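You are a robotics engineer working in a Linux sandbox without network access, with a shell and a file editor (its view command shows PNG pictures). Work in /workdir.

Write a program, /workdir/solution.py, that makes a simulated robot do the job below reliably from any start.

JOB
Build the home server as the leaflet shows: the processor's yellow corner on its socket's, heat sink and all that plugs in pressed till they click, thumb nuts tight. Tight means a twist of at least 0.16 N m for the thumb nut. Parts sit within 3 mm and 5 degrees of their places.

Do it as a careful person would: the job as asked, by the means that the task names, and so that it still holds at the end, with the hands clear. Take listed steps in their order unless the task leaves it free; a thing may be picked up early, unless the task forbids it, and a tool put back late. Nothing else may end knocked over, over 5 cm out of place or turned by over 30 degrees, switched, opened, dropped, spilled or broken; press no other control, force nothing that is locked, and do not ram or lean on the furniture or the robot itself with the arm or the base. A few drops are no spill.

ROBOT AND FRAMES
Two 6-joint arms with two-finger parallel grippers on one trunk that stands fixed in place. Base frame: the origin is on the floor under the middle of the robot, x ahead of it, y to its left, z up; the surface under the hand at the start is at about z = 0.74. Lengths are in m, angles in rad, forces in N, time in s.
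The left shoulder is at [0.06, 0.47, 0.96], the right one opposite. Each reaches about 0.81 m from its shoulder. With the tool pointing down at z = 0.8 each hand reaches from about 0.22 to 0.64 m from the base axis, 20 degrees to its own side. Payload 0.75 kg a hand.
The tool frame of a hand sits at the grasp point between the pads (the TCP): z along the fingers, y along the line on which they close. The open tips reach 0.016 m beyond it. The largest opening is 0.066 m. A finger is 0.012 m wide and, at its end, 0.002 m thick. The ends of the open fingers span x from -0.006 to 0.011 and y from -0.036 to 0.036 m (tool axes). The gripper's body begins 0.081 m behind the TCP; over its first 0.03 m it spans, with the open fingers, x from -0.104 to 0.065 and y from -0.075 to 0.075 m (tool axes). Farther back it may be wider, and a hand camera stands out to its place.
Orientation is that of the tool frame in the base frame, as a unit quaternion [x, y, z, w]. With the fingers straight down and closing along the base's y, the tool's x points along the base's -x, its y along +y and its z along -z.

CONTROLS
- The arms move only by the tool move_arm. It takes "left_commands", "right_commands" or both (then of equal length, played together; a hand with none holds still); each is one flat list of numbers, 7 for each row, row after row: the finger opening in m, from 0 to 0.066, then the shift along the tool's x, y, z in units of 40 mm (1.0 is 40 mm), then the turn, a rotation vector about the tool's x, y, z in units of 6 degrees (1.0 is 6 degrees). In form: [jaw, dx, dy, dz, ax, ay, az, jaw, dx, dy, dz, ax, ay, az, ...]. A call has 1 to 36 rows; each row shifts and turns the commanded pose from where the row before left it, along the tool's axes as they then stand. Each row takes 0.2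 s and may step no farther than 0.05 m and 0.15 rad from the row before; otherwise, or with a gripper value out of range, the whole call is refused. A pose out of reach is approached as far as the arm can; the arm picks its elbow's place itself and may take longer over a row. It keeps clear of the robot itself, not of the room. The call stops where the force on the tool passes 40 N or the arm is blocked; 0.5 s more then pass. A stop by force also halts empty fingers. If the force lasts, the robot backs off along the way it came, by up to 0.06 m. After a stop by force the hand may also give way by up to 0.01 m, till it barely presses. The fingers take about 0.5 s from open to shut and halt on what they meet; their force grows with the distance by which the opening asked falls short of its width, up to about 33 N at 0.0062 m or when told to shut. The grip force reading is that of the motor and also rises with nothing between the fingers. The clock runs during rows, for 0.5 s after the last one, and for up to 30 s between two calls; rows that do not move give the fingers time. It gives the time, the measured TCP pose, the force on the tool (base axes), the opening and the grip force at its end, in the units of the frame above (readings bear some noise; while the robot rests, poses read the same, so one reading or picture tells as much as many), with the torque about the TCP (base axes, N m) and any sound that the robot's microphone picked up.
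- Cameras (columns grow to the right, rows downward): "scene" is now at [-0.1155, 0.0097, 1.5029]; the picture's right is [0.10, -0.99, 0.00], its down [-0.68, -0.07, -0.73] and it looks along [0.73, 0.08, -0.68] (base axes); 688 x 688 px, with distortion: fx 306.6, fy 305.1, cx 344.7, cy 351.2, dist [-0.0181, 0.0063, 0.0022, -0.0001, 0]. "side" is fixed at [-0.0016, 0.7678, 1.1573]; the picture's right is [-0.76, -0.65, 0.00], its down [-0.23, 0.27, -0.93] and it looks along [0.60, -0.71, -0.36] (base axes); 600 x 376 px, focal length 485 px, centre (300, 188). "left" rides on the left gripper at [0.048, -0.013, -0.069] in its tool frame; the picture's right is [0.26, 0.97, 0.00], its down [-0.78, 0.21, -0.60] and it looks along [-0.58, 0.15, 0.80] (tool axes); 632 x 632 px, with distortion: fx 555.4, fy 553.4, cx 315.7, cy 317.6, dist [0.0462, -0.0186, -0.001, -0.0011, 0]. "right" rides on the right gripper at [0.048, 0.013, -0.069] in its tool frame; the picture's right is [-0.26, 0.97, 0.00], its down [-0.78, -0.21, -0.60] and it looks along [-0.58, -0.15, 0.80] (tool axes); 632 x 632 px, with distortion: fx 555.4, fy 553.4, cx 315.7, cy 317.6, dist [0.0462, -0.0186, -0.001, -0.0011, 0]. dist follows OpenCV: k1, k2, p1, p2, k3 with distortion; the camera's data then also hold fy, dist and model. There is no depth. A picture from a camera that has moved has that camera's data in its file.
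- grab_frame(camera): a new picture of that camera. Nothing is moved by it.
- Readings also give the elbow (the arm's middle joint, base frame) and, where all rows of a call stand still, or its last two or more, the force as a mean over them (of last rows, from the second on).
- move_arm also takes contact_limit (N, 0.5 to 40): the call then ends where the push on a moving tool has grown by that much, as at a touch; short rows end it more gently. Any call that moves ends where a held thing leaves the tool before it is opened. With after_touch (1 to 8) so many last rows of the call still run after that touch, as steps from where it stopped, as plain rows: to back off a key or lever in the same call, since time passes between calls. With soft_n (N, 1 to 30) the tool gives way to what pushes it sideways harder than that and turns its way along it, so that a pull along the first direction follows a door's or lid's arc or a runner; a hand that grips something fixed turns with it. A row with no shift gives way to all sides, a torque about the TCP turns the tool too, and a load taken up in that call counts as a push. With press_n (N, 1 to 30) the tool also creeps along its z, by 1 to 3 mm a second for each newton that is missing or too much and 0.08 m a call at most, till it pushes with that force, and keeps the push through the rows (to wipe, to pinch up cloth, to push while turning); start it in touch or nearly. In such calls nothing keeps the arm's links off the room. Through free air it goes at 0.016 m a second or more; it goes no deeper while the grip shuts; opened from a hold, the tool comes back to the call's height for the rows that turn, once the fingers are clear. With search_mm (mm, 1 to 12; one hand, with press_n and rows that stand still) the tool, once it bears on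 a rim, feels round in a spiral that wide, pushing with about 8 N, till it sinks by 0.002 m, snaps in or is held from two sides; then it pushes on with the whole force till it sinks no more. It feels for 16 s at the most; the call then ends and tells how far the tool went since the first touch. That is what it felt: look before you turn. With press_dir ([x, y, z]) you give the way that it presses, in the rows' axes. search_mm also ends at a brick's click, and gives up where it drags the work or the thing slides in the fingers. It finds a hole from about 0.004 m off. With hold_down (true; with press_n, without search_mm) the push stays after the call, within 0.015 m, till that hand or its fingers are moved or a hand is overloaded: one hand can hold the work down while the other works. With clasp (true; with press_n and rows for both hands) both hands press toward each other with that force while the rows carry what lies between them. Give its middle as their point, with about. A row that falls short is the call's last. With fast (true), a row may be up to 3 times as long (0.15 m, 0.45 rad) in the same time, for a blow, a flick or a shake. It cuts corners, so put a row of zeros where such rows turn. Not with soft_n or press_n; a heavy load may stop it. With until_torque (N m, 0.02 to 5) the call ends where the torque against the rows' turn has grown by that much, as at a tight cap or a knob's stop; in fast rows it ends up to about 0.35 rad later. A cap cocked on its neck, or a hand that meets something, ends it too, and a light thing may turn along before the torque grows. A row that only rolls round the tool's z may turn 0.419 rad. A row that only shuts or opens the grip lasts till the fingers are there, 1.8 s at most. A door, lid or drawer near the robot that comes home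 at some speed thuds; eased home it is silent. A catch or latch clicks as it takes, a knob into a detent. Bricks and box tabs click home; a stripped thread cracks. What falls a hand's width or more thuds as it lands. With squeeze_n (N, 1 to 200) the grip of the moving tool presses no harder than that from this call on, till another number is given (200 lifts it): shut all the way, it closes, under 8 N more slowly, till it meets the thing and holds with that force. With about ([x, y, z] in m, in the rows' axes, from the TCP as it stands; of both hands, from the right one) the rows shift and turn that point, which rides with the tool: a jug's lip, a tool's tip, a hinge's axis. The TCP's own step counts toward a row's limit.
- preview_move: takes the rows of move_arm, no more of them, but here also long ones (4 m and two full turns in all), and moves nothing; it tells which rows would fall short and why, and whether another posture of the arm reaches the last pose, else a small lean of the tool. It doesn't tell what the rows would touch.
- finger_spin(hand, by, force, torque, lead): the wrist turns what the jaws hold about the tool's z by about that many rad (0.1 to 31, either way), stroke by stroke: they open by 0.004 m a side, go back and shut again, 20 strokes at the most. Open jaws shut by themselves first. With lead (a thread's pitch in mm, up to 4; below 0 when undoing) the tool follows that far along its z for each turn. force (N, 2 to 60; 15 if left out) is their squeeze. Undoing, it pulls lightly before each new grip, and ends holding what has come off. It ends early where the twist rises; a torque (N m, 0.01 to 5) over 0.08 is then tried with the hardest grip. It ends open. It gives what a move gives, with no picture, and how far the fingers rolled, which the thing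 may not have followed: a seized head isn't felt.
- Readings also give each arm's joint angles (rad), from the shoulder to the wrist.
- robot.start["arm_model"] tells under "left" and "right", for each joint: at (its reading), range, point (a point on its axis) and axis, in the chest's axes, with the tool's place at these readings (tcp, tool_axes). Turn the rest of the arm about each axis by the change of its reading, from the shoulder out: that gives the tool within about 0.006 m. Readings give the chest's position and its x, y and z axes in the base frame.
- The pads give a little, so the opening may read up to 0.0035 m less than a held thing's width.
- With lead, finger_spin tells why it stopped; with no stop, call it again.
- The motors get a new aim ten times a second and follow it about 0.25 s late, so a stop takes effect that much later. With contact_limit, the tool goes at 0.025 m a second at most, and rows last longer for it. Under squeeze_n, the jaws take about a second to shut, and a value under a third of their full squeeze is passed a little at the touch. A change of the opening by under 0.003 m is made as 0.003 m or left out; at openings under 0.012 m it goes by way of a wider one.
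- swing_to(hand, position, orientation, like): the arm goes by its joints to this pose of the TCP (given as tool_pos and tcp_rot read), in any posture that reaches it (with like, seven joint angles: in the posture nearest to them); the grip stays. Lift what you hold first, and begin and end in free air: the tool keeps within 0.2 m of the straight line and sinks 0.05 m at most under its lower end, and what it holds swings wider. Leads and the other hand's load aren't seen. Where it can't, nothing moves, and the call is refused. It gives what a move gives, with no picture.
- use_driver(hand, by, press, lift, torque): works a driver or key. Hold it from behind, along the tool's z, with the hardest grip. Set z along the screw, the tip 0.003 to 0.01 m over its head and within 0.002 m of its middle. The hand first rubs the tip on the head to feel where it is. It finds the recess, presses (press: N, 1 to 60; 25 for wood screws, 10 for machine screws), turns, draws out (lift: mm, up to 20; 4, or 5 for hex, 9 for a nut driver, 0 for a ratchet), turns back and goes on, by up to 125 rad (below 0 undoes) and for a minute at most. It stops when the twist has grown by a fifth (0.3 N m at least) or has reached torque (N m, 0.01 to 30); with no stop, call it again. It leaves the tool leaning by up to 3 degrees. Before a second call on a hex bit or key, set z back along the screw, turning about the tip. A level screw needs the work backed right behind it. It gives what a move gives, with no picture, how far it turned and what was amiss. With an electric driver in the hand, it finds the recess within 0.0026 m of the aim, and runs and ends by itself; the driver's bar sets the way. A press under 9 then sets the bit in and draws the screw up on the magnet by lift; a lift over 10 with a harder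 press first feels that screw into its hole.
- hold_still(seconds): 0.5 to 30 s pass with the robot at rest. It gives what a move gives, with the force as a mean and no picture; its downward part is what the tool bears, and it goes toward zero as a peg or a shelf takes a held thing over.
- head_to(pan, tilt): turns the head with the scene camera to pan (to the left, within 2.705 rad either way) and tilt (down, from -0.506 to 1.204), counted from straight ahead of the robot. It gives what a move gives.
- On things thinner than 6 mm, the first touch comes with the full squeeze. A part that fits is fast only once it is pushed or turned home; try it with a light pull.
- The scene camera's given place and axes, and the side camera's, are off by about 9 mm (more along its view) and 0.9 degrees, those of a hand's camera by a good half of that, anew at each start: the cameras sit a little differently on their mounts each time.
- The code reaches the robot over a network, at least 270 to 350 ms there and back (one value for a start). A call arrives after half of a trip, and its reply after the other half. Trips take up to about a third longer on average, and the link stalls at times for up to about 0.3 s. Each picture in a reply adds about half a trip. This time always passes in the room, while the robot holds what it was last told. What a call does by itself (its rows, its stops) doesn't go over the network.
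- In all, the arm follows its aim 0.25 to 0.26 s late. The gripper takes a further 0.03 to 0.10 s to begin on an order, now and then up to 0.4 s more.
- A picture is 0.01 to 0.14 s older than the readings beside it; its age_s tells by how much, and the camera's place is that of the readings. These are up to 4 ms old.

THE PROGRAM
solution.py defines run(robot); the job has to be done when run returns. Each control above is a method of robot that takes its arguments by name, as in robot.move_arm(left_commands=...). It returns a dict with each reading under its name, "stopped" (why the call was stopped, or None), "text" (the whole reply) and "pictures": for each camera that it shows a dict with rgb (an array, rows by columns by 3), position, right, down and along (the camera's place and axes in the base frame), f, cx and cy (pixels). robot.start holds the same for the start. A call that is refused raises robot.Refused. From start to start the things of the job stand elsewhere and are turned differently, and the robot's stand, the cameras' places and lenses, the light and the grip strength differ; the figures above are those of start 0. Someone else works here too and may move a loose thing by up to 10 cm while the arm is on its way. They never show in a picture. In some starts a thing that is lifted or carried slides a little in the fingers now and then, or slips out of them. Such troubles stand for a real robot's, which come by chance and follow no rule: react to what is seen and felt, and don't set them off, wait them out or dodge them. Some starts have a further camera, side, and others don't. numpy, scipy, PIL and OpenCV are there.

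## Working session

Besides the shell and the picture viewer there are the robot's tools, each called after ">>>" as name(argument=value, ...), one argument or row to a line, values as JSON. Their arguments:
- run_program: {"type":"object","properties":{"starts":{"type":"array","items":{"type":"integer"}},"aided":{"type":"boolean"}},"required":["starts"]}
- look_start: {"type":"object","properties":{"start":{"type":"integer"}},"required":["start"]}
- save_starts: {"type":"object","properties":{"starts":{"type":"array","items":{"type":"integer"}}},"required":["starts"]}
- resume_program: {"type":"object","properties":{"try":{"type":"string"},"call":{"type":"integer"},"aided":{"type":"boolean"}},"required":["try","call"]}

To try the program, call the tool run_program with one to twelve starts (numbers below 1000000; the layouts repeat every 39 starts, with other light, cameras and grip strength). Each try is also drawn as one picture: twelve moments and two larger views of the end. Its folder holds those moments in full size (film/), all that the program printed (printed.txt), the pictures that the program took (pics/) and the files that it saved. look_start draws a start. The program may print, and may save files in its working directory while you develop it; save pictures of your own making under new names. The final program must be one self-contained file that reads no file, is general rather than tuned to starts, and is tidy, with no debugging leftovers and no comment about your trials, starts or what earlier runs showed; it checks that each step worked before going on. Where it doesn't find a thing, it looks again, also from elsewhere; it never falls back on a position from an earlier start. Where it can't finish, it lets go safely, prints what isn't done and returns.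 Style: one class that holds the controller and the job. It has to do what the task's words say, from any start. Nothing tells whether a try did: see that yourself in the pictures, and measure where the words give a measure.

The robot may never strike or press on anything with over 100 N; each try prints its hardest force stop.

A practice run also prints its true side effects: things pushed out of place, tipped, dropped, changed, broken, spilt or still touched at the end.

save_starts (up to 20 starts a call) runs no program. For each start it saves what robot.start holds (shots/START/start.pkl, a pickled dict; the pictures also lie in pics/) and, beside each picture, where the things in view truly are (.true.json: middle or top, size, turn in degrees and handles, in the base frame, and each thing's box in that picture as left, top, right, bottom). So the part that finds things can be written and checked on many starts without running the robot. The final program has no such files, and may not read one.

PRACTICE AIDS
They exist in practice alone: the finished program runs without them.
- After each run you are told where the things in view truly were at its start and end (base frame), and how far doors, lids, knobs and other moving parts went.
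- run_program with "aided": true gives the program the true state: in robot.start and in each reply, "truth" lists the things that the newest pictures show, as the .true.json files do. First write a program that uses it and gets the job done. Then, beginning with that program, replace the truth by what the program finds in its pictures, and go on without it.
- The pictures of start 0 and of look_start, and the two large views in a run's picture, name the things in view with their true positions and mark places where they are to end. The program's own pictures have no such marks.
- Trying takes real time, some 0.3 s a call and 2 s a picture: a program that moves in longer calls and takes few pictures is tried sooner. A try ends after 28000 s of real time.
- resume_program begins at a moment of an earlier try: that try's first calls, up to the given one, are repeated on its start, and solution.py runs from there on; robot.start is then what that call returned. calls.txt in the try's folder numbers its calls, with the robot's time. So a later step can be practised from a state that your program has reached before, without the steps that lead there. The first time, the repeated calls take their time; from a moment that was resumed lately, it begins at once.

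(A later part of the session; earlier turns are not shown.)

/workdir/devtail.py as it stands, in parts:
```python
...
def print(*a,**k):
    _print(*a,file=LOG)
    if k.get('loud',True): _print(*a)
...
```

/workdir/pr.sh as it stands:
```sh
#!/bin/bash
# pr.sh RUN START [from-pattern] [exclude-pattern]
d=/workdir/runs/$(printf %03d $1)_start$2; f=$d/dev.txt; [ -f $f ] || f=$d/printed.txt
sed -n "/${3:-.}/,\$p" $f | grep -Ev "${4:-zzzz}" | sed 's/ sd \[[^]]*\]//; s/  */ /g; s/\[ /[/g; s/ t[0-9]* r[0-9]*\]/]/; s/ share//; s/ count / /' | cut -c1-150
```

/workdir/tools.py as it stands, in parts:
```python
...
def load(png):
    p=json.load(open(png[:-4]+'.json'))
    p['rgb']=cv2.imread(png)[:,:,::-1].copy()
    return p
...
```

View /workdir/v/a.png

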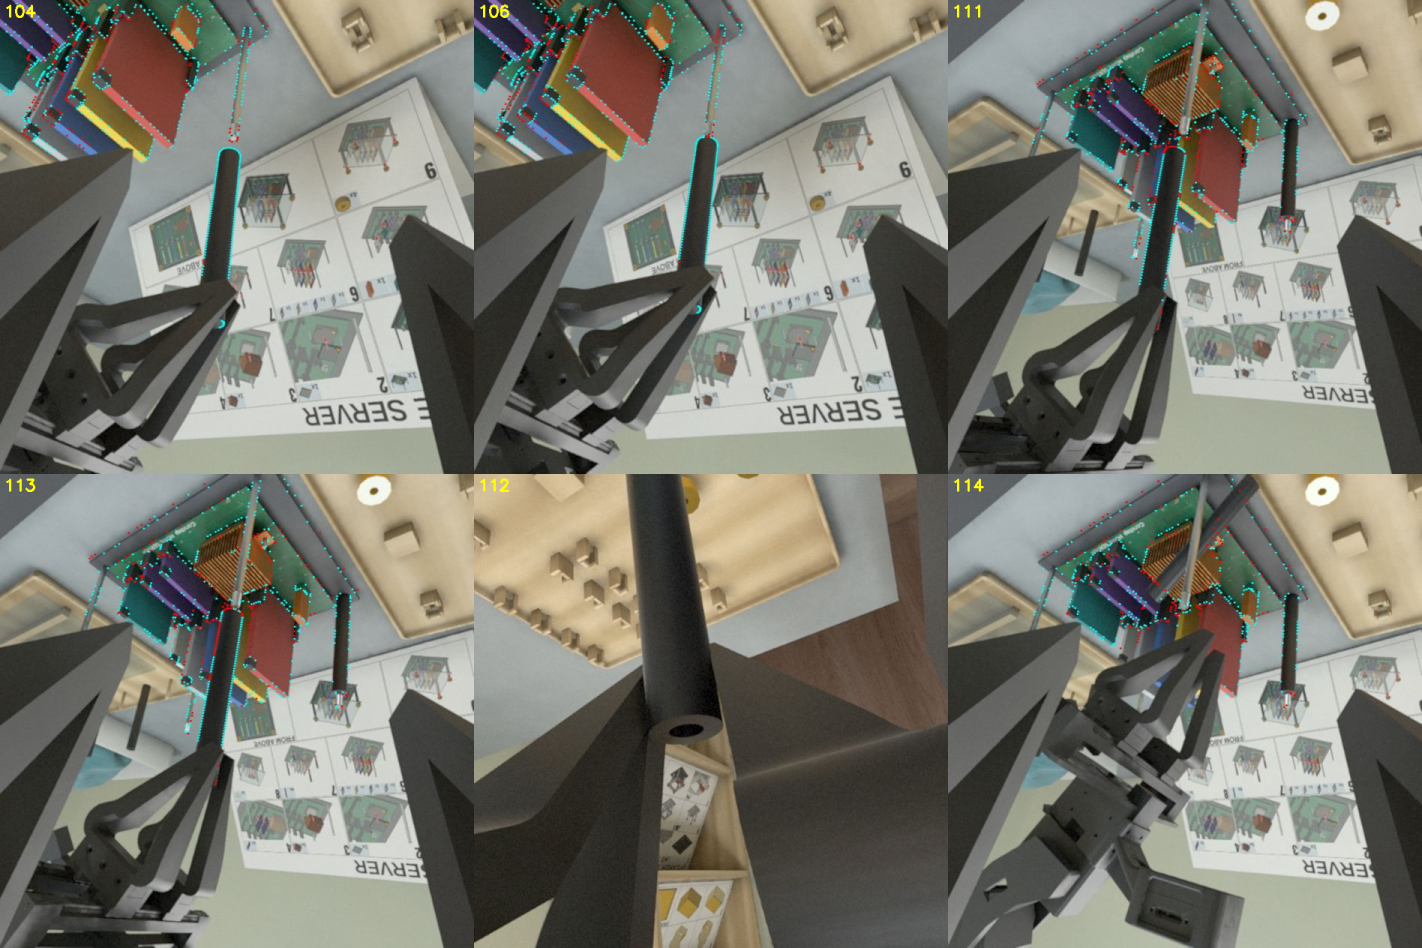

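```bash
cd /workdir && ./pr.sh 28 35 '^.346 ' '^zz' | head -14 | cut -c1-140; python3 - <<'E'
import pickle,glob
L=pickle.load(open('runs/028_start35/log.pkl','rb'))
for k in range(347,355): r=L[k][2]; print(k+1,r.get('left_tool_pos'),r.get('left_force'),r.get('left_moment'),r.get('heard'),r.get('left_finger_gap'))
print(L[352][2]['text'][-300:])
for f in sorted(glob.glob('runs/*/log.pkl')):
    L=pickle.load(open(f,'rb'))
    for k,l in enumerate(L):
        if 'pop' in str(l[2].get('heard')): print(f,k+1,l[2].get('heard'),[L[j][2].get('heard') for j in range(k-3,min(k+3,len(L)))],l[2].get('left_finger_gap'),l[2].get('left_force'))
E
./pr.sh 28 21 'install far right thumb' 'pic' | head -90
```

```text
[346] bear [0. 0. 0.] F [-6.2 8.9 0.3] [-1.0 -0.7 29.3 -1.1 1.0 -0.2] gap 6.0
[347] bear [-0. -0. -4.] F [14.1 -19.7 -2.2] [-2.0 -1.5 24.7 -0.3 -0.0 -0.0] gap 6.1
[348] bear [-0. -0. -3.] F [1.3 -2.3 4.1] [-1.2 -1.5 10.0 -0.3 -0.2 -0.2] gap 6.0
[349] bear [-0. -0. -3.] F [4. -5.6 5.3] [-1.1 -1.6 4.5 -0.2 -0.4 -0.3] gap 6.0
[350] bear [-0. -0. -10.] F [8.7 -12.6 12.6] [0.2 -1.0 1.5 0.1 -0.9 -0.3] gap 6.0
 !heard 351 snap
[351] bear [-0. -0. -18.] F [0.8 -0.4 16.5] [0.2 -0.4 0.3 -0.0 -0.6 -0.2] gap 6.0
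 !heard 353 pop
[355] pic 86 right chassis 0.72 246 move [-0.2 0.0 0.4 0.0 -0.0 0.0]
[355] pic 86 right blue drive 0.93 140 move [-0.9 -0.5 1.0 -0.2 0.4 0.1]
[355] SITS blue drive True [-0.8 -0.5 1.6 -0.2 0.4 0.1]
[355] truth blue drive -90.0 0 in chassis [10.0 41.0 71.0]
[355] MARK install yellow drive
[355] GRIP left yellow drive merit 0.91 [0.0 3.0 99.0] tilt 0
348 [0.4088, 0.0109, 0.8667] [1.9, -2.8, 4.7] [-0.05, 0.01, 0.03] None 0.006
349 [0.4086, 0.0111, 0.8612] [4.3, -5.6, 6.0] [0.0, 0.12, 0.06] None 0.006
350 [0.4088, 0.0106, 0.8582] [8.1, -12.7, 13.1] [0.15, -0.04, 0.07] None 0.006
351 [0.4095, 0.0102, 0.857] [1.8, -2.4, 17.1] [0.03, 0.26, -0.07] snap 0.006
352 [0.4093, 0.0102, 0.857] [3.5, -6.4, -4.0] [-0.12, -0.29, 0.05] None 0.006
353 [0.4091, 0.0095, 0.8573] [0.9, -1.3, -0.2] [0.0, -0.12, 0.04] pop 0.015
354 [0.4068, 0.0107, 0.8955] [-0.1, -0.8, -5.3] [-0.06, -0.12, 0.09] None 0.015
355 None None None None None
[0.459, -0.091, 0.0, 1.881, 0.503, 1.176, -1.243]
right_elbow: [0.0889, -0.4561, 1.2639]
left joints allow a turn about the tool's z of: [4.014, -2.094]
chest position: [-0.0001, -0.0001, 0.96]
chest axes: [[1.0, 0.0, 0.0], [0.0, 1.0, 0.0], [0.0, 0.0, 1.0]]
head pan, tilt: [-0.066, 0.794]
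heard: pop
runs/009_start7/log.pkl 87 pop [None, None, None, 'pop', None, None] 0.0497 [1.8, 0.6, 1.3]
runs/028_start35/log.pkl 353 pop [None, 'snap', None, 'pop', None, None] 0.015 [0.9, -1.3, -0.2]
[575] MARK install far right thumb nut
[576] GRIP left far right thumb nut merit 0.72 [0.0 0.0 18.5] tilt 0
[580] settle 2 [-5.1 -3.8 -29.0 0.1 0.3 -0.0] -> [1.6 0.4 1.4 -0.0 0.5 0.1]
[583] settle 2 [-2.0 2.0 -4.1 0.2 0.6 0.2] -> [-0.6 0.1 0.0 -0.5 -0.3 -0.2]
[589] settle 2 [5.7 -1.9 -9.5 -0.4 -0.1 0.4] -> [0.3 0.9 -1.4 -0.7 0.9 -0.0]
[590] bear [-0. -0. -2.] F [8.7 -15.2 3.1] [1.0 -0.7 1.9 0.4 -0.1 -0.1] gap 23.7
[594] GRIP right far right thumb nut merit 0.57 [0.0 0.0 18.5] tilt 0
[598] settle 2 [2.8 1.2 -13.8 1.7 -0.6 2.0] -> [0.6 -0.0 -0.1 0.1 0.9 0.0]
[602] settle 3 [-1.8 -0.3 0.1 -0.1 -0.2 0.3] -> [-0.1 -0.7 -0.1 0.2 -1.0 -0.2]
[611] settle 2 [-3.2 3.4 -15.0 -2.0 3.1 1.6] -> [-0.8 0.1 -0.1 -1.0 -0.3 -0.2]
[615] settle 2 [-0.5 1.8 -1.1 -1.1 0.3 -0.8] -> [-0.3 -0.2 0.2 -0.8 -0.4 0.2]
[616] bear [0. 0. 0.] F [-11.2 -7.2 -0.6] [-0.4 -1.0 8.1 -0.8 -0.4 -0.1] gap 23.0
[617] bear [-0. -0. -4.] F [7.4 4.2 7.2] [-0.5 -0.9 8.0 -0.1 -0.3 -0.1] gap 22.7
[618] bear [1.5 0. -3. ] F [-7. -5.1 1.2] [-0.4 -0.9 7.9 0.3 -0.2 0.0] gap 22.7
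[620] MARK screw far right thumb nut
[621] roll jaw 34 to 2.80 q6 -2.707 Mz -0.09 gap 34.9 
[626] settle 5 [-0.1 -1.2 -6.6 3.1 -4.0 -0.1] -> [7.6 -2.3 1.2 -0.7 -1.2 -1.0]
[627] roll jaw 0 to -2.80 q6 -2.281 Mz 0.12 gap 23.0 
[628] roll jaw 34 to 2.80 q6 -3.058 Mz -0.11 gap 34.2 
[633] settle 5 [8.2 -2.8 2.8 -0.6 -1.2 0.0] -> [-1.1 -7.9 0.1 -0.7 0.1 -0.3]
[634] roll jaw 0 to -2.80 q6 -2.964 Mz 0.10 gap 22.7 
[635] roll jaw 34 to 2.80 q6 -3.056 Mz -0.12 gap 33.9 
[640] settle 5 [-2.3 -7.3 -0.4 -0.7 -0.0 -0.0] -> [-2.8 -4.7 -2.1 0.6 -0.3 -0.2]
[641] roll jaw 0 to -2.80 q6 -2.953 Mz 0.14 gap 22.7 
[642] roll jaw 34 to 2.80 q6 -3.056 Mz -0.08 gap 33.9 
[647] settle 5 [-5.3 -4.1 -2.1 0.6 0.1 -0.0] -> [-0.9 1.0 -1.9 -0.1 -0.3 0.3]
[648] roll jaw 0 to -2.80 q6 -2.962 Mz 0.13 gap 23.4 
[649] roll jaw 34 to 2.80 q6 -3.054 Mz -0.12 gap 34.6 
[654] settle 5 [-1.0 2.7 -2.0 -0.5 -0.2 -0.0] -> [-0.4 2.7 -0.6 0.1 0.3 -0.3]
[655] roll jaw 0 to -2.80 q6 -2.925 Mz 0.15 gap 23.7 
[656] roll jaw 34 to 2.80 q6 -3.054 Mz -0.09 gap 33.6 
[661] settle 5 [2.0 0.7 0.4 0.2 0.3 0.0] -> [-2.1 -0.2 -7.6 -0.6 1.1 -0.2]
[662] roll jaw 0 to -2.80 q6 -2.955 Mz 0.12 gap 23.7 
[663] roll jaw 34 to 2.80 q6 -3.049 Mz -0.12 gap 33.9 
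[668] settle 5 [-2.9 -0.3 -5.2 -0.4 1.2 0.0] -> [-0.5 2.6 -3.3 0.7 0.7 -0.3]
[669] roll jaw 0 to -2.80 q6 -2.927 Mz 0.13 gap 23.7 
[670] roll jaw 34 to 2.80 q6 -3.058 Mz -0.05 gap 33.6 
[675] settle 5 [-2.1 2.8 -0.7 0.5 0.7 0.0] -> [1.2 -1.5 -2.0 0.2 0.4 -0.3]
[676] roll jaw 0 to -2.80 q6 -2.941 Mz 0.11 gap 23.0 
[677] roll jaw 34 to 2.80 q6 -3.053 Mz -0.11 gap 34.2 
[682] settle 5 [-0.2 -2.1 -0.8 -0.0 0.8 0.0] -> [-1.2 1.1 -3.5 0.4 0.7 -0.2]
[683] roll jaw 0 to -2.80 q6 -2.941 Mz 0.13 gap 23.0 
[684] roll jaw 34 to 2.80 q6 -3.054 Mz -0.08 gap 33.9 
[689] settle 5 [-1.1 1.2 -3.5 0.5 0.7 0.0] -> [1.3 1.2 -0.7 0.8 0.0 -0.3]
[690] roll jaw 0 to -2.80 q6 -2.930 Mz 0.12 gap 23.4 
[691] roll jaw 34 to 2.80 q6 -3.054 Mz -0.10 gap 34.2 
[696] settle 5 [0.7 0.5 3.5 0.7 0.0 -0.0] -> [1.4 -2.1 -5.2 0.2 -0.2 -0.3]
[697] roll jaw 0 to -2.80 q6 -2.936 Mz 0.09 gap 23.7 
[698] roll jaw 34 to 2.80 q6 -3.054 Mz -0.09 gap 33.9 
[703] settle 5 [-1.0 -1.5 -4.1 0.3 -0.1 -0.0] -> [4.4 0.7 2.8 0.8 -1.3 -0.3]
[704] roll jaw 0 to -2.80 q6 -2.937 Mz 0.16 gap 23.7 
[705] roll jaw 34 to 2.80 q6 -3.054 Mz -0.13 gap 33.6 
[710] settle 5 [2.7 -0.2 -0.6 0.4 -0.8 -0.0] -> [0.5 -2.7 -7.2 0.0 -0.0 -0.4]
[711] roll jaw 0 to -2.80 q6 -2.927 Mz 0.10 gap 23.4 
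Trouble: the far right thumb nut does not get tight
[711] REGROUP far right thumb nut
[711] MARK regroup
[718] HUNT 139 chassis False 
[720] HUNT 140 chassis False 
[723] HUNT 141 chassis False 
[723] MARK install far right thumb nut
[723] GRIP right far right thumb nut merit 0.66 [0.0 0.0 18.5] tilt 0
[729] settle 4 [5.9 -14.8 -64.2 -0.4 0.5 -5.2] -> [6.2 4.8 -2.2 0.7 -0.5 -0.4]
[734] settle 4 [0.1 2.4 -16.9 -0.6 0.9 0.3] -> [-0.1 0.5 -0.0 -0.8 -0.6 -0.0]
[737] bear [1.5 0. -3. ] F [9. 6.4 11.6] [-1.0 1.5 5.8 -0.6 -0.4 -0.4] gap 22.7
[739] MARK screw far right thumb nut
[740] roll jaw 34 to 2.80 q6 -2.473 Mz -0.05 gap 35.2 
[745] settle 5 [-6.9 -7.9 -2.8 1.1 -1.4 -0.0] -> [5.1 2.5 -0.7 -1.2 -2.3 -1.0]
 !call 746 move_arm stopped in row 4 (right hand): the held thing left the tool; the commanded pose is now the measured one
[746] roll jaw 0 to -2.80 q6 -1.403 Mz -0.06 gap 0.0 stop
Trouble: the far right thumb nut is not on its post
[746] REGROUP far right thumb nut
[746] MARK regroup
[753] HUNT 143 chassis False 
[755] HUNT 144 chassis False 
[758] MARK install far right thumb nut
[758] GRIP right far right thumb nut merit 0.68 [0.0 0.0 18.5] tilt 0
 !call 761 move_arm stopped in row 36 (right hand): the force on the tool passed its limit at 40 N (the readings are from after the stop); the command
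 !call 762 move_arm stopped in row 8 (right hand): the force on the tool passed its limit at 40 N (the readings are from after the stop); the commande
[764] settle 4 [398.8 134.3 -151.0 -16.4 1.3 -7.4] -> [55.4 -108.7 36.2 4.6 6.2 -4.0]
Trouble: the right hand cannot reach that far
[764] REGROUP far right thumb nut
[764] MARK regroup
[769] HUNT 147 chassis True [23.9 22.6 0.0 0.0 -0.0 -2.3]
[771] HUNT 148 chassis False 
[774] HUNT 149 chassis False 
[774] MARK install far right thumb nut
[774] MARK shove chassis
 !call 775 move_arm stopped in row 7 (right hand): the force on the tool passed its limit at 47 N (the readings are from after the stop); the commande
Trouble: the right hand was stopped on its way
```

```bash
cd /workdir && wc -l src/*.py && cat src/10_geom.py src/20_arm.py src/30_models.py
```

```text
  108 src/10_geom.py
   73 src/20_arm.py
  244 src/30_models.py
  304 src/40_vision.py
  472 src/50_class.py
  235 src/55_stage.py
  217 src/60_parts.py
  174 src/70_job.py
 1827 total
"""Builds the home server: finds the parts by matching edge models to the pictures, and fits them one by one."""
import itertools

import cv2
import numpy as np
from scipy.spatial.transform import Rotation

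MM = 0.001
DEG = np.pi / 180
UNITS = np.array([MM] * 3 + [DEG] * 3)
UP = np.array([0.0, 0.0, 1.0])
DOWN = np.diag([-1.0, 1.0, -1.0])
TABLE_Z = 0.74
SIDES = ("left", "right")


# ---------------------------------------------------------------- poses

def spin(vector):
    return cv2.Rodrigues(np.asarray(vector, float))[0]


def rot(axis, angle):
    return spin(np.eye(3)["xyz".index(axis)] * angle)


def rotvec(matrix):
    return Rotation.from_matrix(matrix).as_rotvec()


def frame(place=(0, 0, 0), axes=None):
    pose = np.eye(4)
    pose[:3, 3] = place
    if axes is not None:
        pose[:3, :3] = axes
    return pose


def twist(six):
    return frame(six[:3], spin(six[3:]))


def untwist(pose):
    return np.r_[pose[:3, 3], rotvec(pose[:3, :3])]


def inv(pose):
    return frame(-pose[:3, :3].T @ pose[:3, 3], pose[:3, :3].T)


def adjoint(pose):
    """Takes a small twist from the frame that pose describes to the frame that pose is given in."""
    axes = pose[:3, :3]
    return np.block([[axes, np.cross(pose[:3, 3], axes.T).T], [np.zeros((3, 3)), axes]])


def carry(pose, points):
    return np.asarray(points, float) @ pose[:3, :3].T + pose[:3, 3]


def shifted(pose, by):
    return frame(pose[:3, 3] + by, pose[:3, :3])


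def raised(pose, by):
    return shifted(pose, UP * by)


def apart(goal, pose):
    """The shift and turn (base axes) that lead from pose to goal."""
    return np.r_[goal[:3, 3] - pose[:3, 3], rotvec(goal[:3, :3] @ pose[:3, :3].T)]


def between(start, end, share):
    step = apart(end, start) * share
    return frame(start[:3, 3] + step[:3], spin(step[3:]) @ start[:3, :3])


def yaw_of(pose):
    return np.arctan2(pose[1, 0], pose[0, 0])


def lying(x, y, yaw, z=TABLE_Z):
    return frame((x, y, z), rot("z", yaw))


def spot(place):
    """An unturned pose from a place in mm."""
    return frame(np.array(place) * MM)


def wrap(angle, period=2 * np.pi):
    return (angle + period / 2) % period - period / 2


def norm(vector):
    return float(np.linalg.norm(vector))


def other(side):
    return SIDES[1 - SIDES.index(side)]


def spread_of(sigmas):
    """The covariance of a twist from its six standard errors in mm and degrees."""
    return np.diag((np.array(sigmas, float) * UNITS) ** 2)


# ---------------------------------------------------------------- the arms' geometry

JOINTS = [0, 1, 3, 4, 5, 6]
STRAIGHTEST_ELBOW = 0.48
FLATTEST_WRIST = 0.3


def links_of(chain, angles):
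    """The pose of the link after each joint, counted from where it is at the angles "at"."""
    link, links = np.eye(4), []
    for point, axis, angle in zip(chain["point"], chain["axis"], angles - chain["at"]):
        turn = spin(axis * angle)
        link = link @ frame(point - turn @ point, turn)
        links.append(link)
    return links


def chain_of(model, chest):
    """An arm's six axes and its tool in the base frame, with the wrist's three joints at zero."""
    axes = np.array(model["axis"])[JOINTS]
    chain = {"at": np.array(model["at"])[JOINTS], "point": np.array(model["point"])[JOINTS] + chest,
             "axis": axes / np.linalg.norm(axes, axis=1)[:, None]}
    tool = frame(np.array(model["tcp"]) + chest, Rotation.from_matrix(np.array(model["tool_axes"]).T).as_matrix())
    at = np.r_[chain["at"][:3], 0, 0, 0]
    links = links_of(chain, at)
    limits = np.array(model["range"])[JOINTS] + [0.07, -0.07]
    limits[2, 0], limits[3], limits[4, 0] = STRAIGHTEST_ELBOW, (-2.0, 2.0), FLATTEST_WRIST
    return {"at": at, "limits": limits, "tool": links[-1] @ tool,
            "point": np.array([carry(link, point) for link, point in zip(links, chain["point"])]),
            "axis": np.array([link[:3, :3] @ axis for link, axis in zip(links, chain["axis"])])}


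def forward(chain, angles):
    return links_of(chain, angles)[-1] @ chain["tool"]


def jacobian(chain, angles):
    """The tool's shift and turn (base axes) with each joint."""
    links = np.array(links_of(chain, angles))
    axes = np.einsum("jab,jb->ja", links[:, :3, :3], chain["axis"])
    points = np.einsum("jab,jb->ja", links[:, :3, :3], chain["point"]) + links[:, :3, 3]
    return np.r_[np.cross(axes, (links[-1] @ chain["tool"])[:3, 3] - points).T, axes.T]


def inverse(chain, goal):
    """The joint angles (elbow up, wrist bent down) that put the tool at goal, or None if it is out of reach."""
    shoulder, elbow, wrist = chain["point"][[1, 2, 4]]
    ahead = np.cross(chain["axis"][1], UP)
    upper, lower = (complex(link @ ahead, link[2]) for link in (elbow - shoulder, wrist - elbow))
    aim = carry(goal @ inv(chain["tool"]), wrist) - shoulder
    span = complex(np.hypot(aim[0], aim[1]), aim[2])
    bend = (abs(upper) ** 2 + abs(span) ** 2 - abs(lower) ** 2) / (2 * abs(upper) * abs(span))
    if abs(bend) >= 1:
        return None
    new_upper = span / abs(span) * abs(upper) * np.exp(1j * np.arccos(bend))
    swing = wrap(np.arctan2(aim[1], aim[0]) - np.arctan2(ahead[1], ahead[0]))
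    lean, dip = np.angle(upper / new_upper), np.angle(lower / (span - new_upper))
    roll, pitch = chain["axis"][3], chain["axis"][4]
    basis = np.c_[roll, pitch, np.cross(roll, pitch)]
    forearm = rot("z", swing) @ spin(chain["axis"][1] * dip)
    rest = basis.T @ forearm.T @ goal[:3, :3] @ chain["tool"][:3, :3].T @ basis
    angles = chain["at"] + [swing * chain["axis"][0, 2], lean, dip - lean, np.arctan2(rest[1, 0], -rest[2, 0]),
                            np.arccos(np.clip(rest[0, 0], -1, 1)), np.arctan2(rest[0, 1], rest[0, 2])]
    inside = (angles > chain["limits"][:, 0]).all() and (angles < chain["limits"][:, 1]).all()
    return angles if inside else None


def ease_of(chain, angles):
    """From 0 for a posture at a joint's limit to 1 for one that is well inside them all."""
    room = np.minimum(angles - chain["limits"][:, 0], chain["limits"][:, 1] - angles)
    return float(np.clip(room / [0.2, 0.2, 0.45, 0.8, 0.35, 0.2], 0, 1).min())


# ---------------------------------------------------------------- the things' shapes (mm; X right, Y away, Z up)

TABLE, WOOD, HOLDER = (135, 150, 155), (190, 165, 115), (170, 145, 100)
BLACK, GREY, GOLD, GLASS = (42, 44, 46), (75, 75, 80), (190, 150, 50), (140, 135, 108)
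COPPER, SHINY = (195, 120, 60), (np.nan,) * 3
SIGNS = (-1, 1)
POSTS = {"far left": (-102, 82), "near left": (-102, -82), "far right": (102, 82), "near right": (102, -82)}
SOCKET = (-52, -40)


def block(x, y, z, colour, trust=1.0, is_round=False):
    return {"low": np.array([min(x), min(y), min(z)], float), "high": np.array([max(x), max(y), max(z)], float),
            "colour": colour, "trust": trust, "round": is_round, "shade": 0.62}


def slab(x, y, half_x, half_y, z, colour, trust=1.0):
    return block((x - half_x, x + half_x), (y - half_y, y + half_y), z, colour, trust)


def rod(x, y, radius, z, colour, trust=1.0):
    return block((x - radius, x + radius), (y - radius, y + radius), z, colour, trust, True)


def moved(blocks, by):
    return [{**b, "low": b["low"] + by, "high": b["high"] + by} for b in blocks]


def guides(x, y, half_x, half_y, depth, wall, z, colour, trust=1.0):
    """The two U-shaped guides that take a card's ends."""
    blocks = []
    for end in SIGNS:
        outer = y + end * half_y
        blocks.append(block((x - half_x, x + half_x), (outer, outer - end * wall), z, colour, trust))
        blocks += [block((x + s * half_x, x + s * (half_x - wall)), (outer, outer - end * depth), z, colour, trust)
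                   for s in SIGNS]
    return blocks


def card(thick, long, tall, tongue, colour, tray, slot, mouth):
    half = long / 2
    blocks = [slab(0, 0, thick / 2, half, (5.8, tall), colour), block((-0.9, 0.9), tongue, (0, 5.8), GOLD, 0.4),
              block((-thick / 2 - 0.1, thick / 2 + 0.1), (-half - 0.1, 8.5 - half), (tall - 8.5, tall + 0.1), GREY)]
    return {"kind": "card", "blocks": blocks, "size": (thick, long, tall), "on": "parts tray",
            "home": (*tray, 5), "seat": (*slot, 16.5), "mouth": mouth, "entry": mouth - 21.5}


def tube(post, across):
    return {"kind": "tube", "size": (14, 14, 118), "on": "cover tray", "home": (across, 108, 4),
            "blocks": [rod(0, 0, 7.1, (0, 118), (60, 60, 62)), rod(0, 0, 3.4, (117, 118.05), (10, 10, 10))],
            "seat": (*POSTS[post], 8), "entry": 132}


def nut(post, tray):
    return {"kind": "nut", "size": (24, 24, 14), "on": "parts tray", "home": (*tray, 4),
            "blocks": [rod(0, 0, 12.1, (0, 13.8), (170, 135, 35)), rod(0, 0, 3, (13, 13.85), (50, 38, 8))],
            "seat": (*POSTS[post], 130), "entry": 10}


PARTS = {
    "processor": {
        "kind": "processor", "size": (36, 36, 4), "on": "parts tray", "home": (85, 5, 16), "seat": (*SOCKET, 21),
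        "entry": 3, "blocks": [slab(0, 0, 18, 18, (0, 4), (150, 155, 160))]},
    "heat sink": {
        "kind": "heat sink", "size": (50, 50, 30), "on": "parts tray", "home": (-70, -95, 4), "seat": (*SOCKET, 26),
        "entry": 11,
        "blocks": [slab(0, 0, 25, 25, (0, 5), (60, 36, 18)), slab(0, 0, 38, 7, (0, 4), COPPER, 2),
                   *(rod(s * 32, 0, 2.8, (3, 4.05), (70, 70, 45), 2) for s in SIGNS),
                   *({**slab(3.5 * k, 0, 0.5, 25, (5, 30), COPPER, 1 if abs(k) == 7 else 0.15), "shade": 0.3}
                     for k in range(-7, 8))]},
    "first memory module": card(5, 68, 35, (-29, 29), (110, 70, 150), (-95, 5), (8, -40), 32),
    "second memory module": card(5, 68, 35, (-29, 29), (110, 70, 150), (-55, 5), (35, -40), 32),
    "controller card": card(5, 62, 65, (-26, -4), (205, 208, 200), (25, 5), (72, 41), 36),
    "network card": card(5, 62, 60, (-26, -4), (55, 140, 140), (-15, 5), (64, -40), 36),
    "boot stick": {
        "kind": "stick", "size": (8, 18, 41), "on": "parts tray", "home": (85, 100, 4.5), "seat": (-76, 41, 16.5),
        "entry": 7.5,
        "blocks": [slab(0, 0, 3.9, 8.9, (8, 41), (215, 120, 55)), slab(0, 0, 1.5, 4.3, (0, 8), SHINY, 0.4)]},
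    "grey drive": card(7, 70, 105, (-29, 4), (165, 168, 172), (-55, 100), (39, 41), 52),
    "blue drive": card(7, 70, 105, (-29, 4), (70, 100, 185), (25, 100), (11, 41), 52),
    "yellow drive": card(7, 70, 105, (-29, 4), (215, 185, 55), (-95, 100), (-17, 41), 52),
    "red drive": card(7, 70, 105, (-29, 4), (190, 70, 70), (-15, 100), (-45, 41), 52),
    **{f"{post} spacer tube": tube(post, across) for post, across in zip(POSTS, (-90, 30, -30, 90))},
    "clear cover": {
        "kind": "cover", "size": (230, 190, 26), "on": "cover tray", "home": (0, -40, 18), "seat": (0, 0, 126),
        "entry": 14,
        "blocks": [slab(0, 0, 115, 95, (3.7, 4), GLASS), slab(0, 0, 34, 6.4, (4, 26), SHINY),
                   *(rod(x, y, 3.9, (3, 4.05), SHINY) for x, y in POSTS.values())]},
    **{f"{post} thumb nut": nut(post, tray) for post, tray in (("far right", (85, -115)), ("near right", (85, -60)),
                                                               ("near left", (25, -115)), ("far left", (25, -60)))},
}
TRAYS = ("parts tray", "cover tray")
CARDS = [part for part in PARTS.values() if part["kind"] == "card"]


def chassis_blocks():
    x, y = SOCKET
    blocks = [slab(0, 0, 115, 95, (0, 8), GREY), slab(0, 0, 93, 83, (14, 16.1), (60, 135, 90)),
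              slab(x, y, 21.5, 21.5, (16, 21), GREY), slab(-76, 41, 4.6, 7.6, (16, 24.2), SHINY, 0.5)]
    blocks += [rod(*post, 2.9, (8, 140), SHINY, 0.6) for post in POSTS.values()]
    blocks += [rod(x + s * 32, y, 2, (16, 37), SHINY, 0.5) for s in SIGNS]
    for s, t in itertools.product(SIGNS, SIGNS):
        blocks += [block((x + s * 21.5, x + s * a), (y + t * 21.5, y + t * b), (21, 24), GREY)
                   for a, b in ((19.4, 11), (11, 19.4))]
    for part in CARDS:
        (thick, long, _), (x, y, _) = part["size"], part["seat"]
        blocks += guides(x, y, thick / 2 + 3.3, long / 2 + 3.35, 7, 2, (16, part["mouth"]), BLACK)
        blocks.append(slab(x, y, thick / 2 + 0.3, long / 2 + 1, (16, 22), BLACK))
    return blocks


def tray_blocks():
    return [slab(0, 0, 128, 148, (0, 4), WOOD, 0),
            *(slab(s * 128.25, 0, 1.75, 144, (0, 12), WOOD, 0.5) for s in SIGNS),
            *(slab(0, s * 148.25, 124, 1.75, (0, 12), WOOD, 0.5) for s in SIGNS)]


def holder_blocks():
    blocks = [slab(85, 5, 14, 14, (4, 16), HOLDER, 0.2), slab(85, 100, 7, 11, (4, 12), HOLDER, 0.2)]
    for part in CARDS:
        (thick, long, _), (x, y, _) = part["size"], part["home"]
        blocks += guides(x, y, thick / 2 + 5, long / 2 + 5, 10, 4.6, (4, 23.7), HOLDER, 0.5)
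    return blocks


SHAPES = {"chassis": chassis_blocks(), "parts tray": tray_blocks() + holder_blocks(),
          "cover tray": tray_blocks() + [slab(0, -40 + s * 50, 100, 5, (4, 18), WOOD, 0.3) for s in SIGNS],
          **{name: part["blocks"] for name, part in PARTS.items()}}

STAND = [block((100, 190), (-400, 400), (780, 835), GREY)]

# A finger's sections, from the tip back: z, x from, x to, and how far its two faces lie outside the opening.
FINGER = np.array([(16, -0.2, 7.8, 0, 1.8), (-36, -26, 18.5, 4, 24), (-42, -28, 24, 4.5, 25),
                   (-47, -29, 27, 5, 25), (-52, -29, 28, 5.5, 25), (-57, -25, 24, 6, 25)])


def hand_blocks(side, gap):
    """The gripper, its two cameras and the wrist in the tool's frame, with the fingers gap (m) apart."""
    blocks = [block((-29, 23), (-75, 75), (-75, -96), GREY, 0), block((-35, 33), (-75, 75), (-96, -101), GREY, 0),
              slab(44, -16 if side == "left" else 16, 23, 17, (-70, -95), GREY, 0),
              block((-108, -30), (-22, 22), (-96, -136), GREY, 0), slab(-3, 0, 33, 30, (-101, -230), GREY, 0)]
    for front, back in itertools.pairwise((16, 11, 5, -3, -12, -24, -40, -75)):
        low, high, _, thick = (np.interp(-max(back, -52), -FINGER[:, 0], column) for column in FINGER[:, 1:].T)
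        blocks += [block((low, high), (s * gap / MM / 2, s * (gap / MM / 2 + thick)), (front, back), GREY, 0)
                   for s in SIGNS]
    return blocks


def bounds(blocks):
    return np.array([b["low"] for b in blocks]) * MM, np.array([b["high"] for b in blocks]) * MM


def skin(blocks, spacing=6.0):
    """Points on the blocks' sides and tops."""
    points = []
    for b in blocks:
        counts = np.maximum(np.ceil((b["high"] - b["low"]) / spacing).astype(int), 1) + 1
        share = np.stack(np.meshgrid(*(np.linspace(0, 1, n) for n in counts)), -1).reshape(-1, 3)
        share = share[(share[:, :2] % 1 == 0).any(1) | (share[:, 2] == 1)]
        if b["round"]:
            away = share[:, :2] - 0.5
            share[:, :2] = 0.5 + away * np.minimum(1, 0.5 / np.maximum(np.linalg.norm(away, axis=1), 1e-6))[:, None]
        points.append(b["low"] + share * (b["high"] - b["low"]))
    points = np.concatenate(points)
    return points[np.unique(np.round(points / 2), axis=0, return_index=True)[1]] * MM


def room_around(boxes, pose, points, far=0.03):
    """How far (up to far) the points are from the boxes and the boxes' corners from the table; negative inside."""
    low, high = boxes
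    lowest = pose[2, 3] + np.minimum(low * pose[2, :3], high * pose[2, :3]).sum(1).min()
    near = carry(inv(pose), points[points[:, 2] > lowest - far]).astype(np.float32)
    near = near[((near > low.min(0) - far) & (near < high.max(0) + far)).all(1)][:, None]
    if not len(near):
        return min(far, lowest - TABLE_Z)
    outside = np.maximum(low.astype(np.float32) - near, near - high.astype(np.float32))
    distance = np.sqrt((np.maximum(outside, 0) ** 2).sum(2)) + np.minimum(outside.max(2), 0)
    return min(far, lowest - TABLE_Z, float(distance.min()))


def grip_at(point, heading, tilt):
    """The tool's pose with the middle of its tips' ends at point (mm), leaning by tilt towards heading (degrees)."""
    axes = rot("z", heading * DEG) @ rot("y", -tilt * DEG) @ DOWN
    return frame((np.array(point, float) - axes @ (3, 0, 16)) * MM, axes)


def grips_of(name):
    """The ways to hold a part: the tool's pose in its frame, the width between the pads, and a cost."""
    kind, (across, long, tall) = PARTS[name]["kind"], PARTS[name]["size"]
    grips = []
    if kind == "card":
        depth = 17 if tall < 40 else 22
        for heading, tilt, along in itertools.product((90, -90), range(0, 41, 8), (-12, -6, 0, 6, 12)):
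            ahead = along + np.sign(heading) * depth / 2 * np.tan(tilt * DEG)
            grips.append((grip_at((0, ahead, tall - depth), heading, tilt), across, tilt / 60 + abs(along) / 50))
    elif kind == "tube":
        for tilt in range(0, 61, 6):
            ahead = 9 * np.sin(tilt * DEG) + 4 * (tilt > 0)
            grips.append((grip_at((ahead, 0, tall - 25 + tilt / 8), 0, tilt), across, tilt / 120))
    elif kind == "cover":
        grips = [(grip_at((8 * np.tan(tilt * DEG), 0, 8), 0, tilt), 12.8, tilt / 60) for tilt in range(0, 37, 6)]
    elif kind == "nut":
        grips = [(frame((0, 0, 0.0185), DOWN), across, 0)]
    else:
        low = {"processor": 0.0, "heat sink": 12, "stick": 24}[kind]
        for heading, tilt in itertools.product((0, 90, 180, 270), range(0, 25, 6)):
            width = across if heading % 180 else long
            grips.append((grip_at((0, 0, low + 4 * np.sin(tilt * DEG)), heading, tilt), width, tilt / 60))
    return [(pose, width * MM, cost) for pose, width, cost in grips]


def handles_of(name):
    """The ways to hold the chassis by a post, or a tray by its outer rim, so as to slide it; each with a cost."""
    if name != "chassis":
        across = 128.25 * (-1 if name == "parts tray" else 1)
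        return [(grip_at((across, along, 6 + 4 * np.sin(tilt * DEG)), heading, tilt), abs(along - 10) / 70 + tilt / 90)
                for along, heading, tilt in itertools.product(range(-80, 101, 10), (90, -90), (0, 15, 30))]
    grips = []
    for (x, y), heading, tilt in itertools.product(POSTS.values(), range(0, 360, 20), (0, 25, 40, 55)):
        ahead = rot("z", heading * DEG)[:, 0] * (9 * np.sin(tilt * DEG) + 2 * (tilt > 0))
        grips.append((grip_at(ahead + (x, y, 58 - tilt / 4), heading, tilt), abs(tilt - 25) / 100))
    return grips


def inner_rim(tray, sign):
    """How far (y) a tray reaches towards the middle from the left (sign 1) or the right (sign -1)."""
    return sign * (sign * carry(tray, [(s * 0.13, t * 0.15, 0) for s in SIGNS for t in SIGNS])[:, 1]).min()


def kind_of(name):
    return PARTS[name]["kind"] if name in PARTS else name


def hand_for(name):
    """The hand that fits a part: the one beside its tray or, for a nut, beside its post."""
    on_right = PARTS[name]["seat"][0] > 0 if kind_of(name) == "nut" else PARTS[name]["on"] == "cover tray"
    return SIDES[on_right]


def turns_of(name):
    """The turns about its upright axis that leave a part the same."""
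    count = {"tube": 24, "nut": 12, "cover": 2}.get(kind_of(name), 1)
    return [frame(axes=rot("z", 2 * np.pi * k / count)) for k in range(count)]
```

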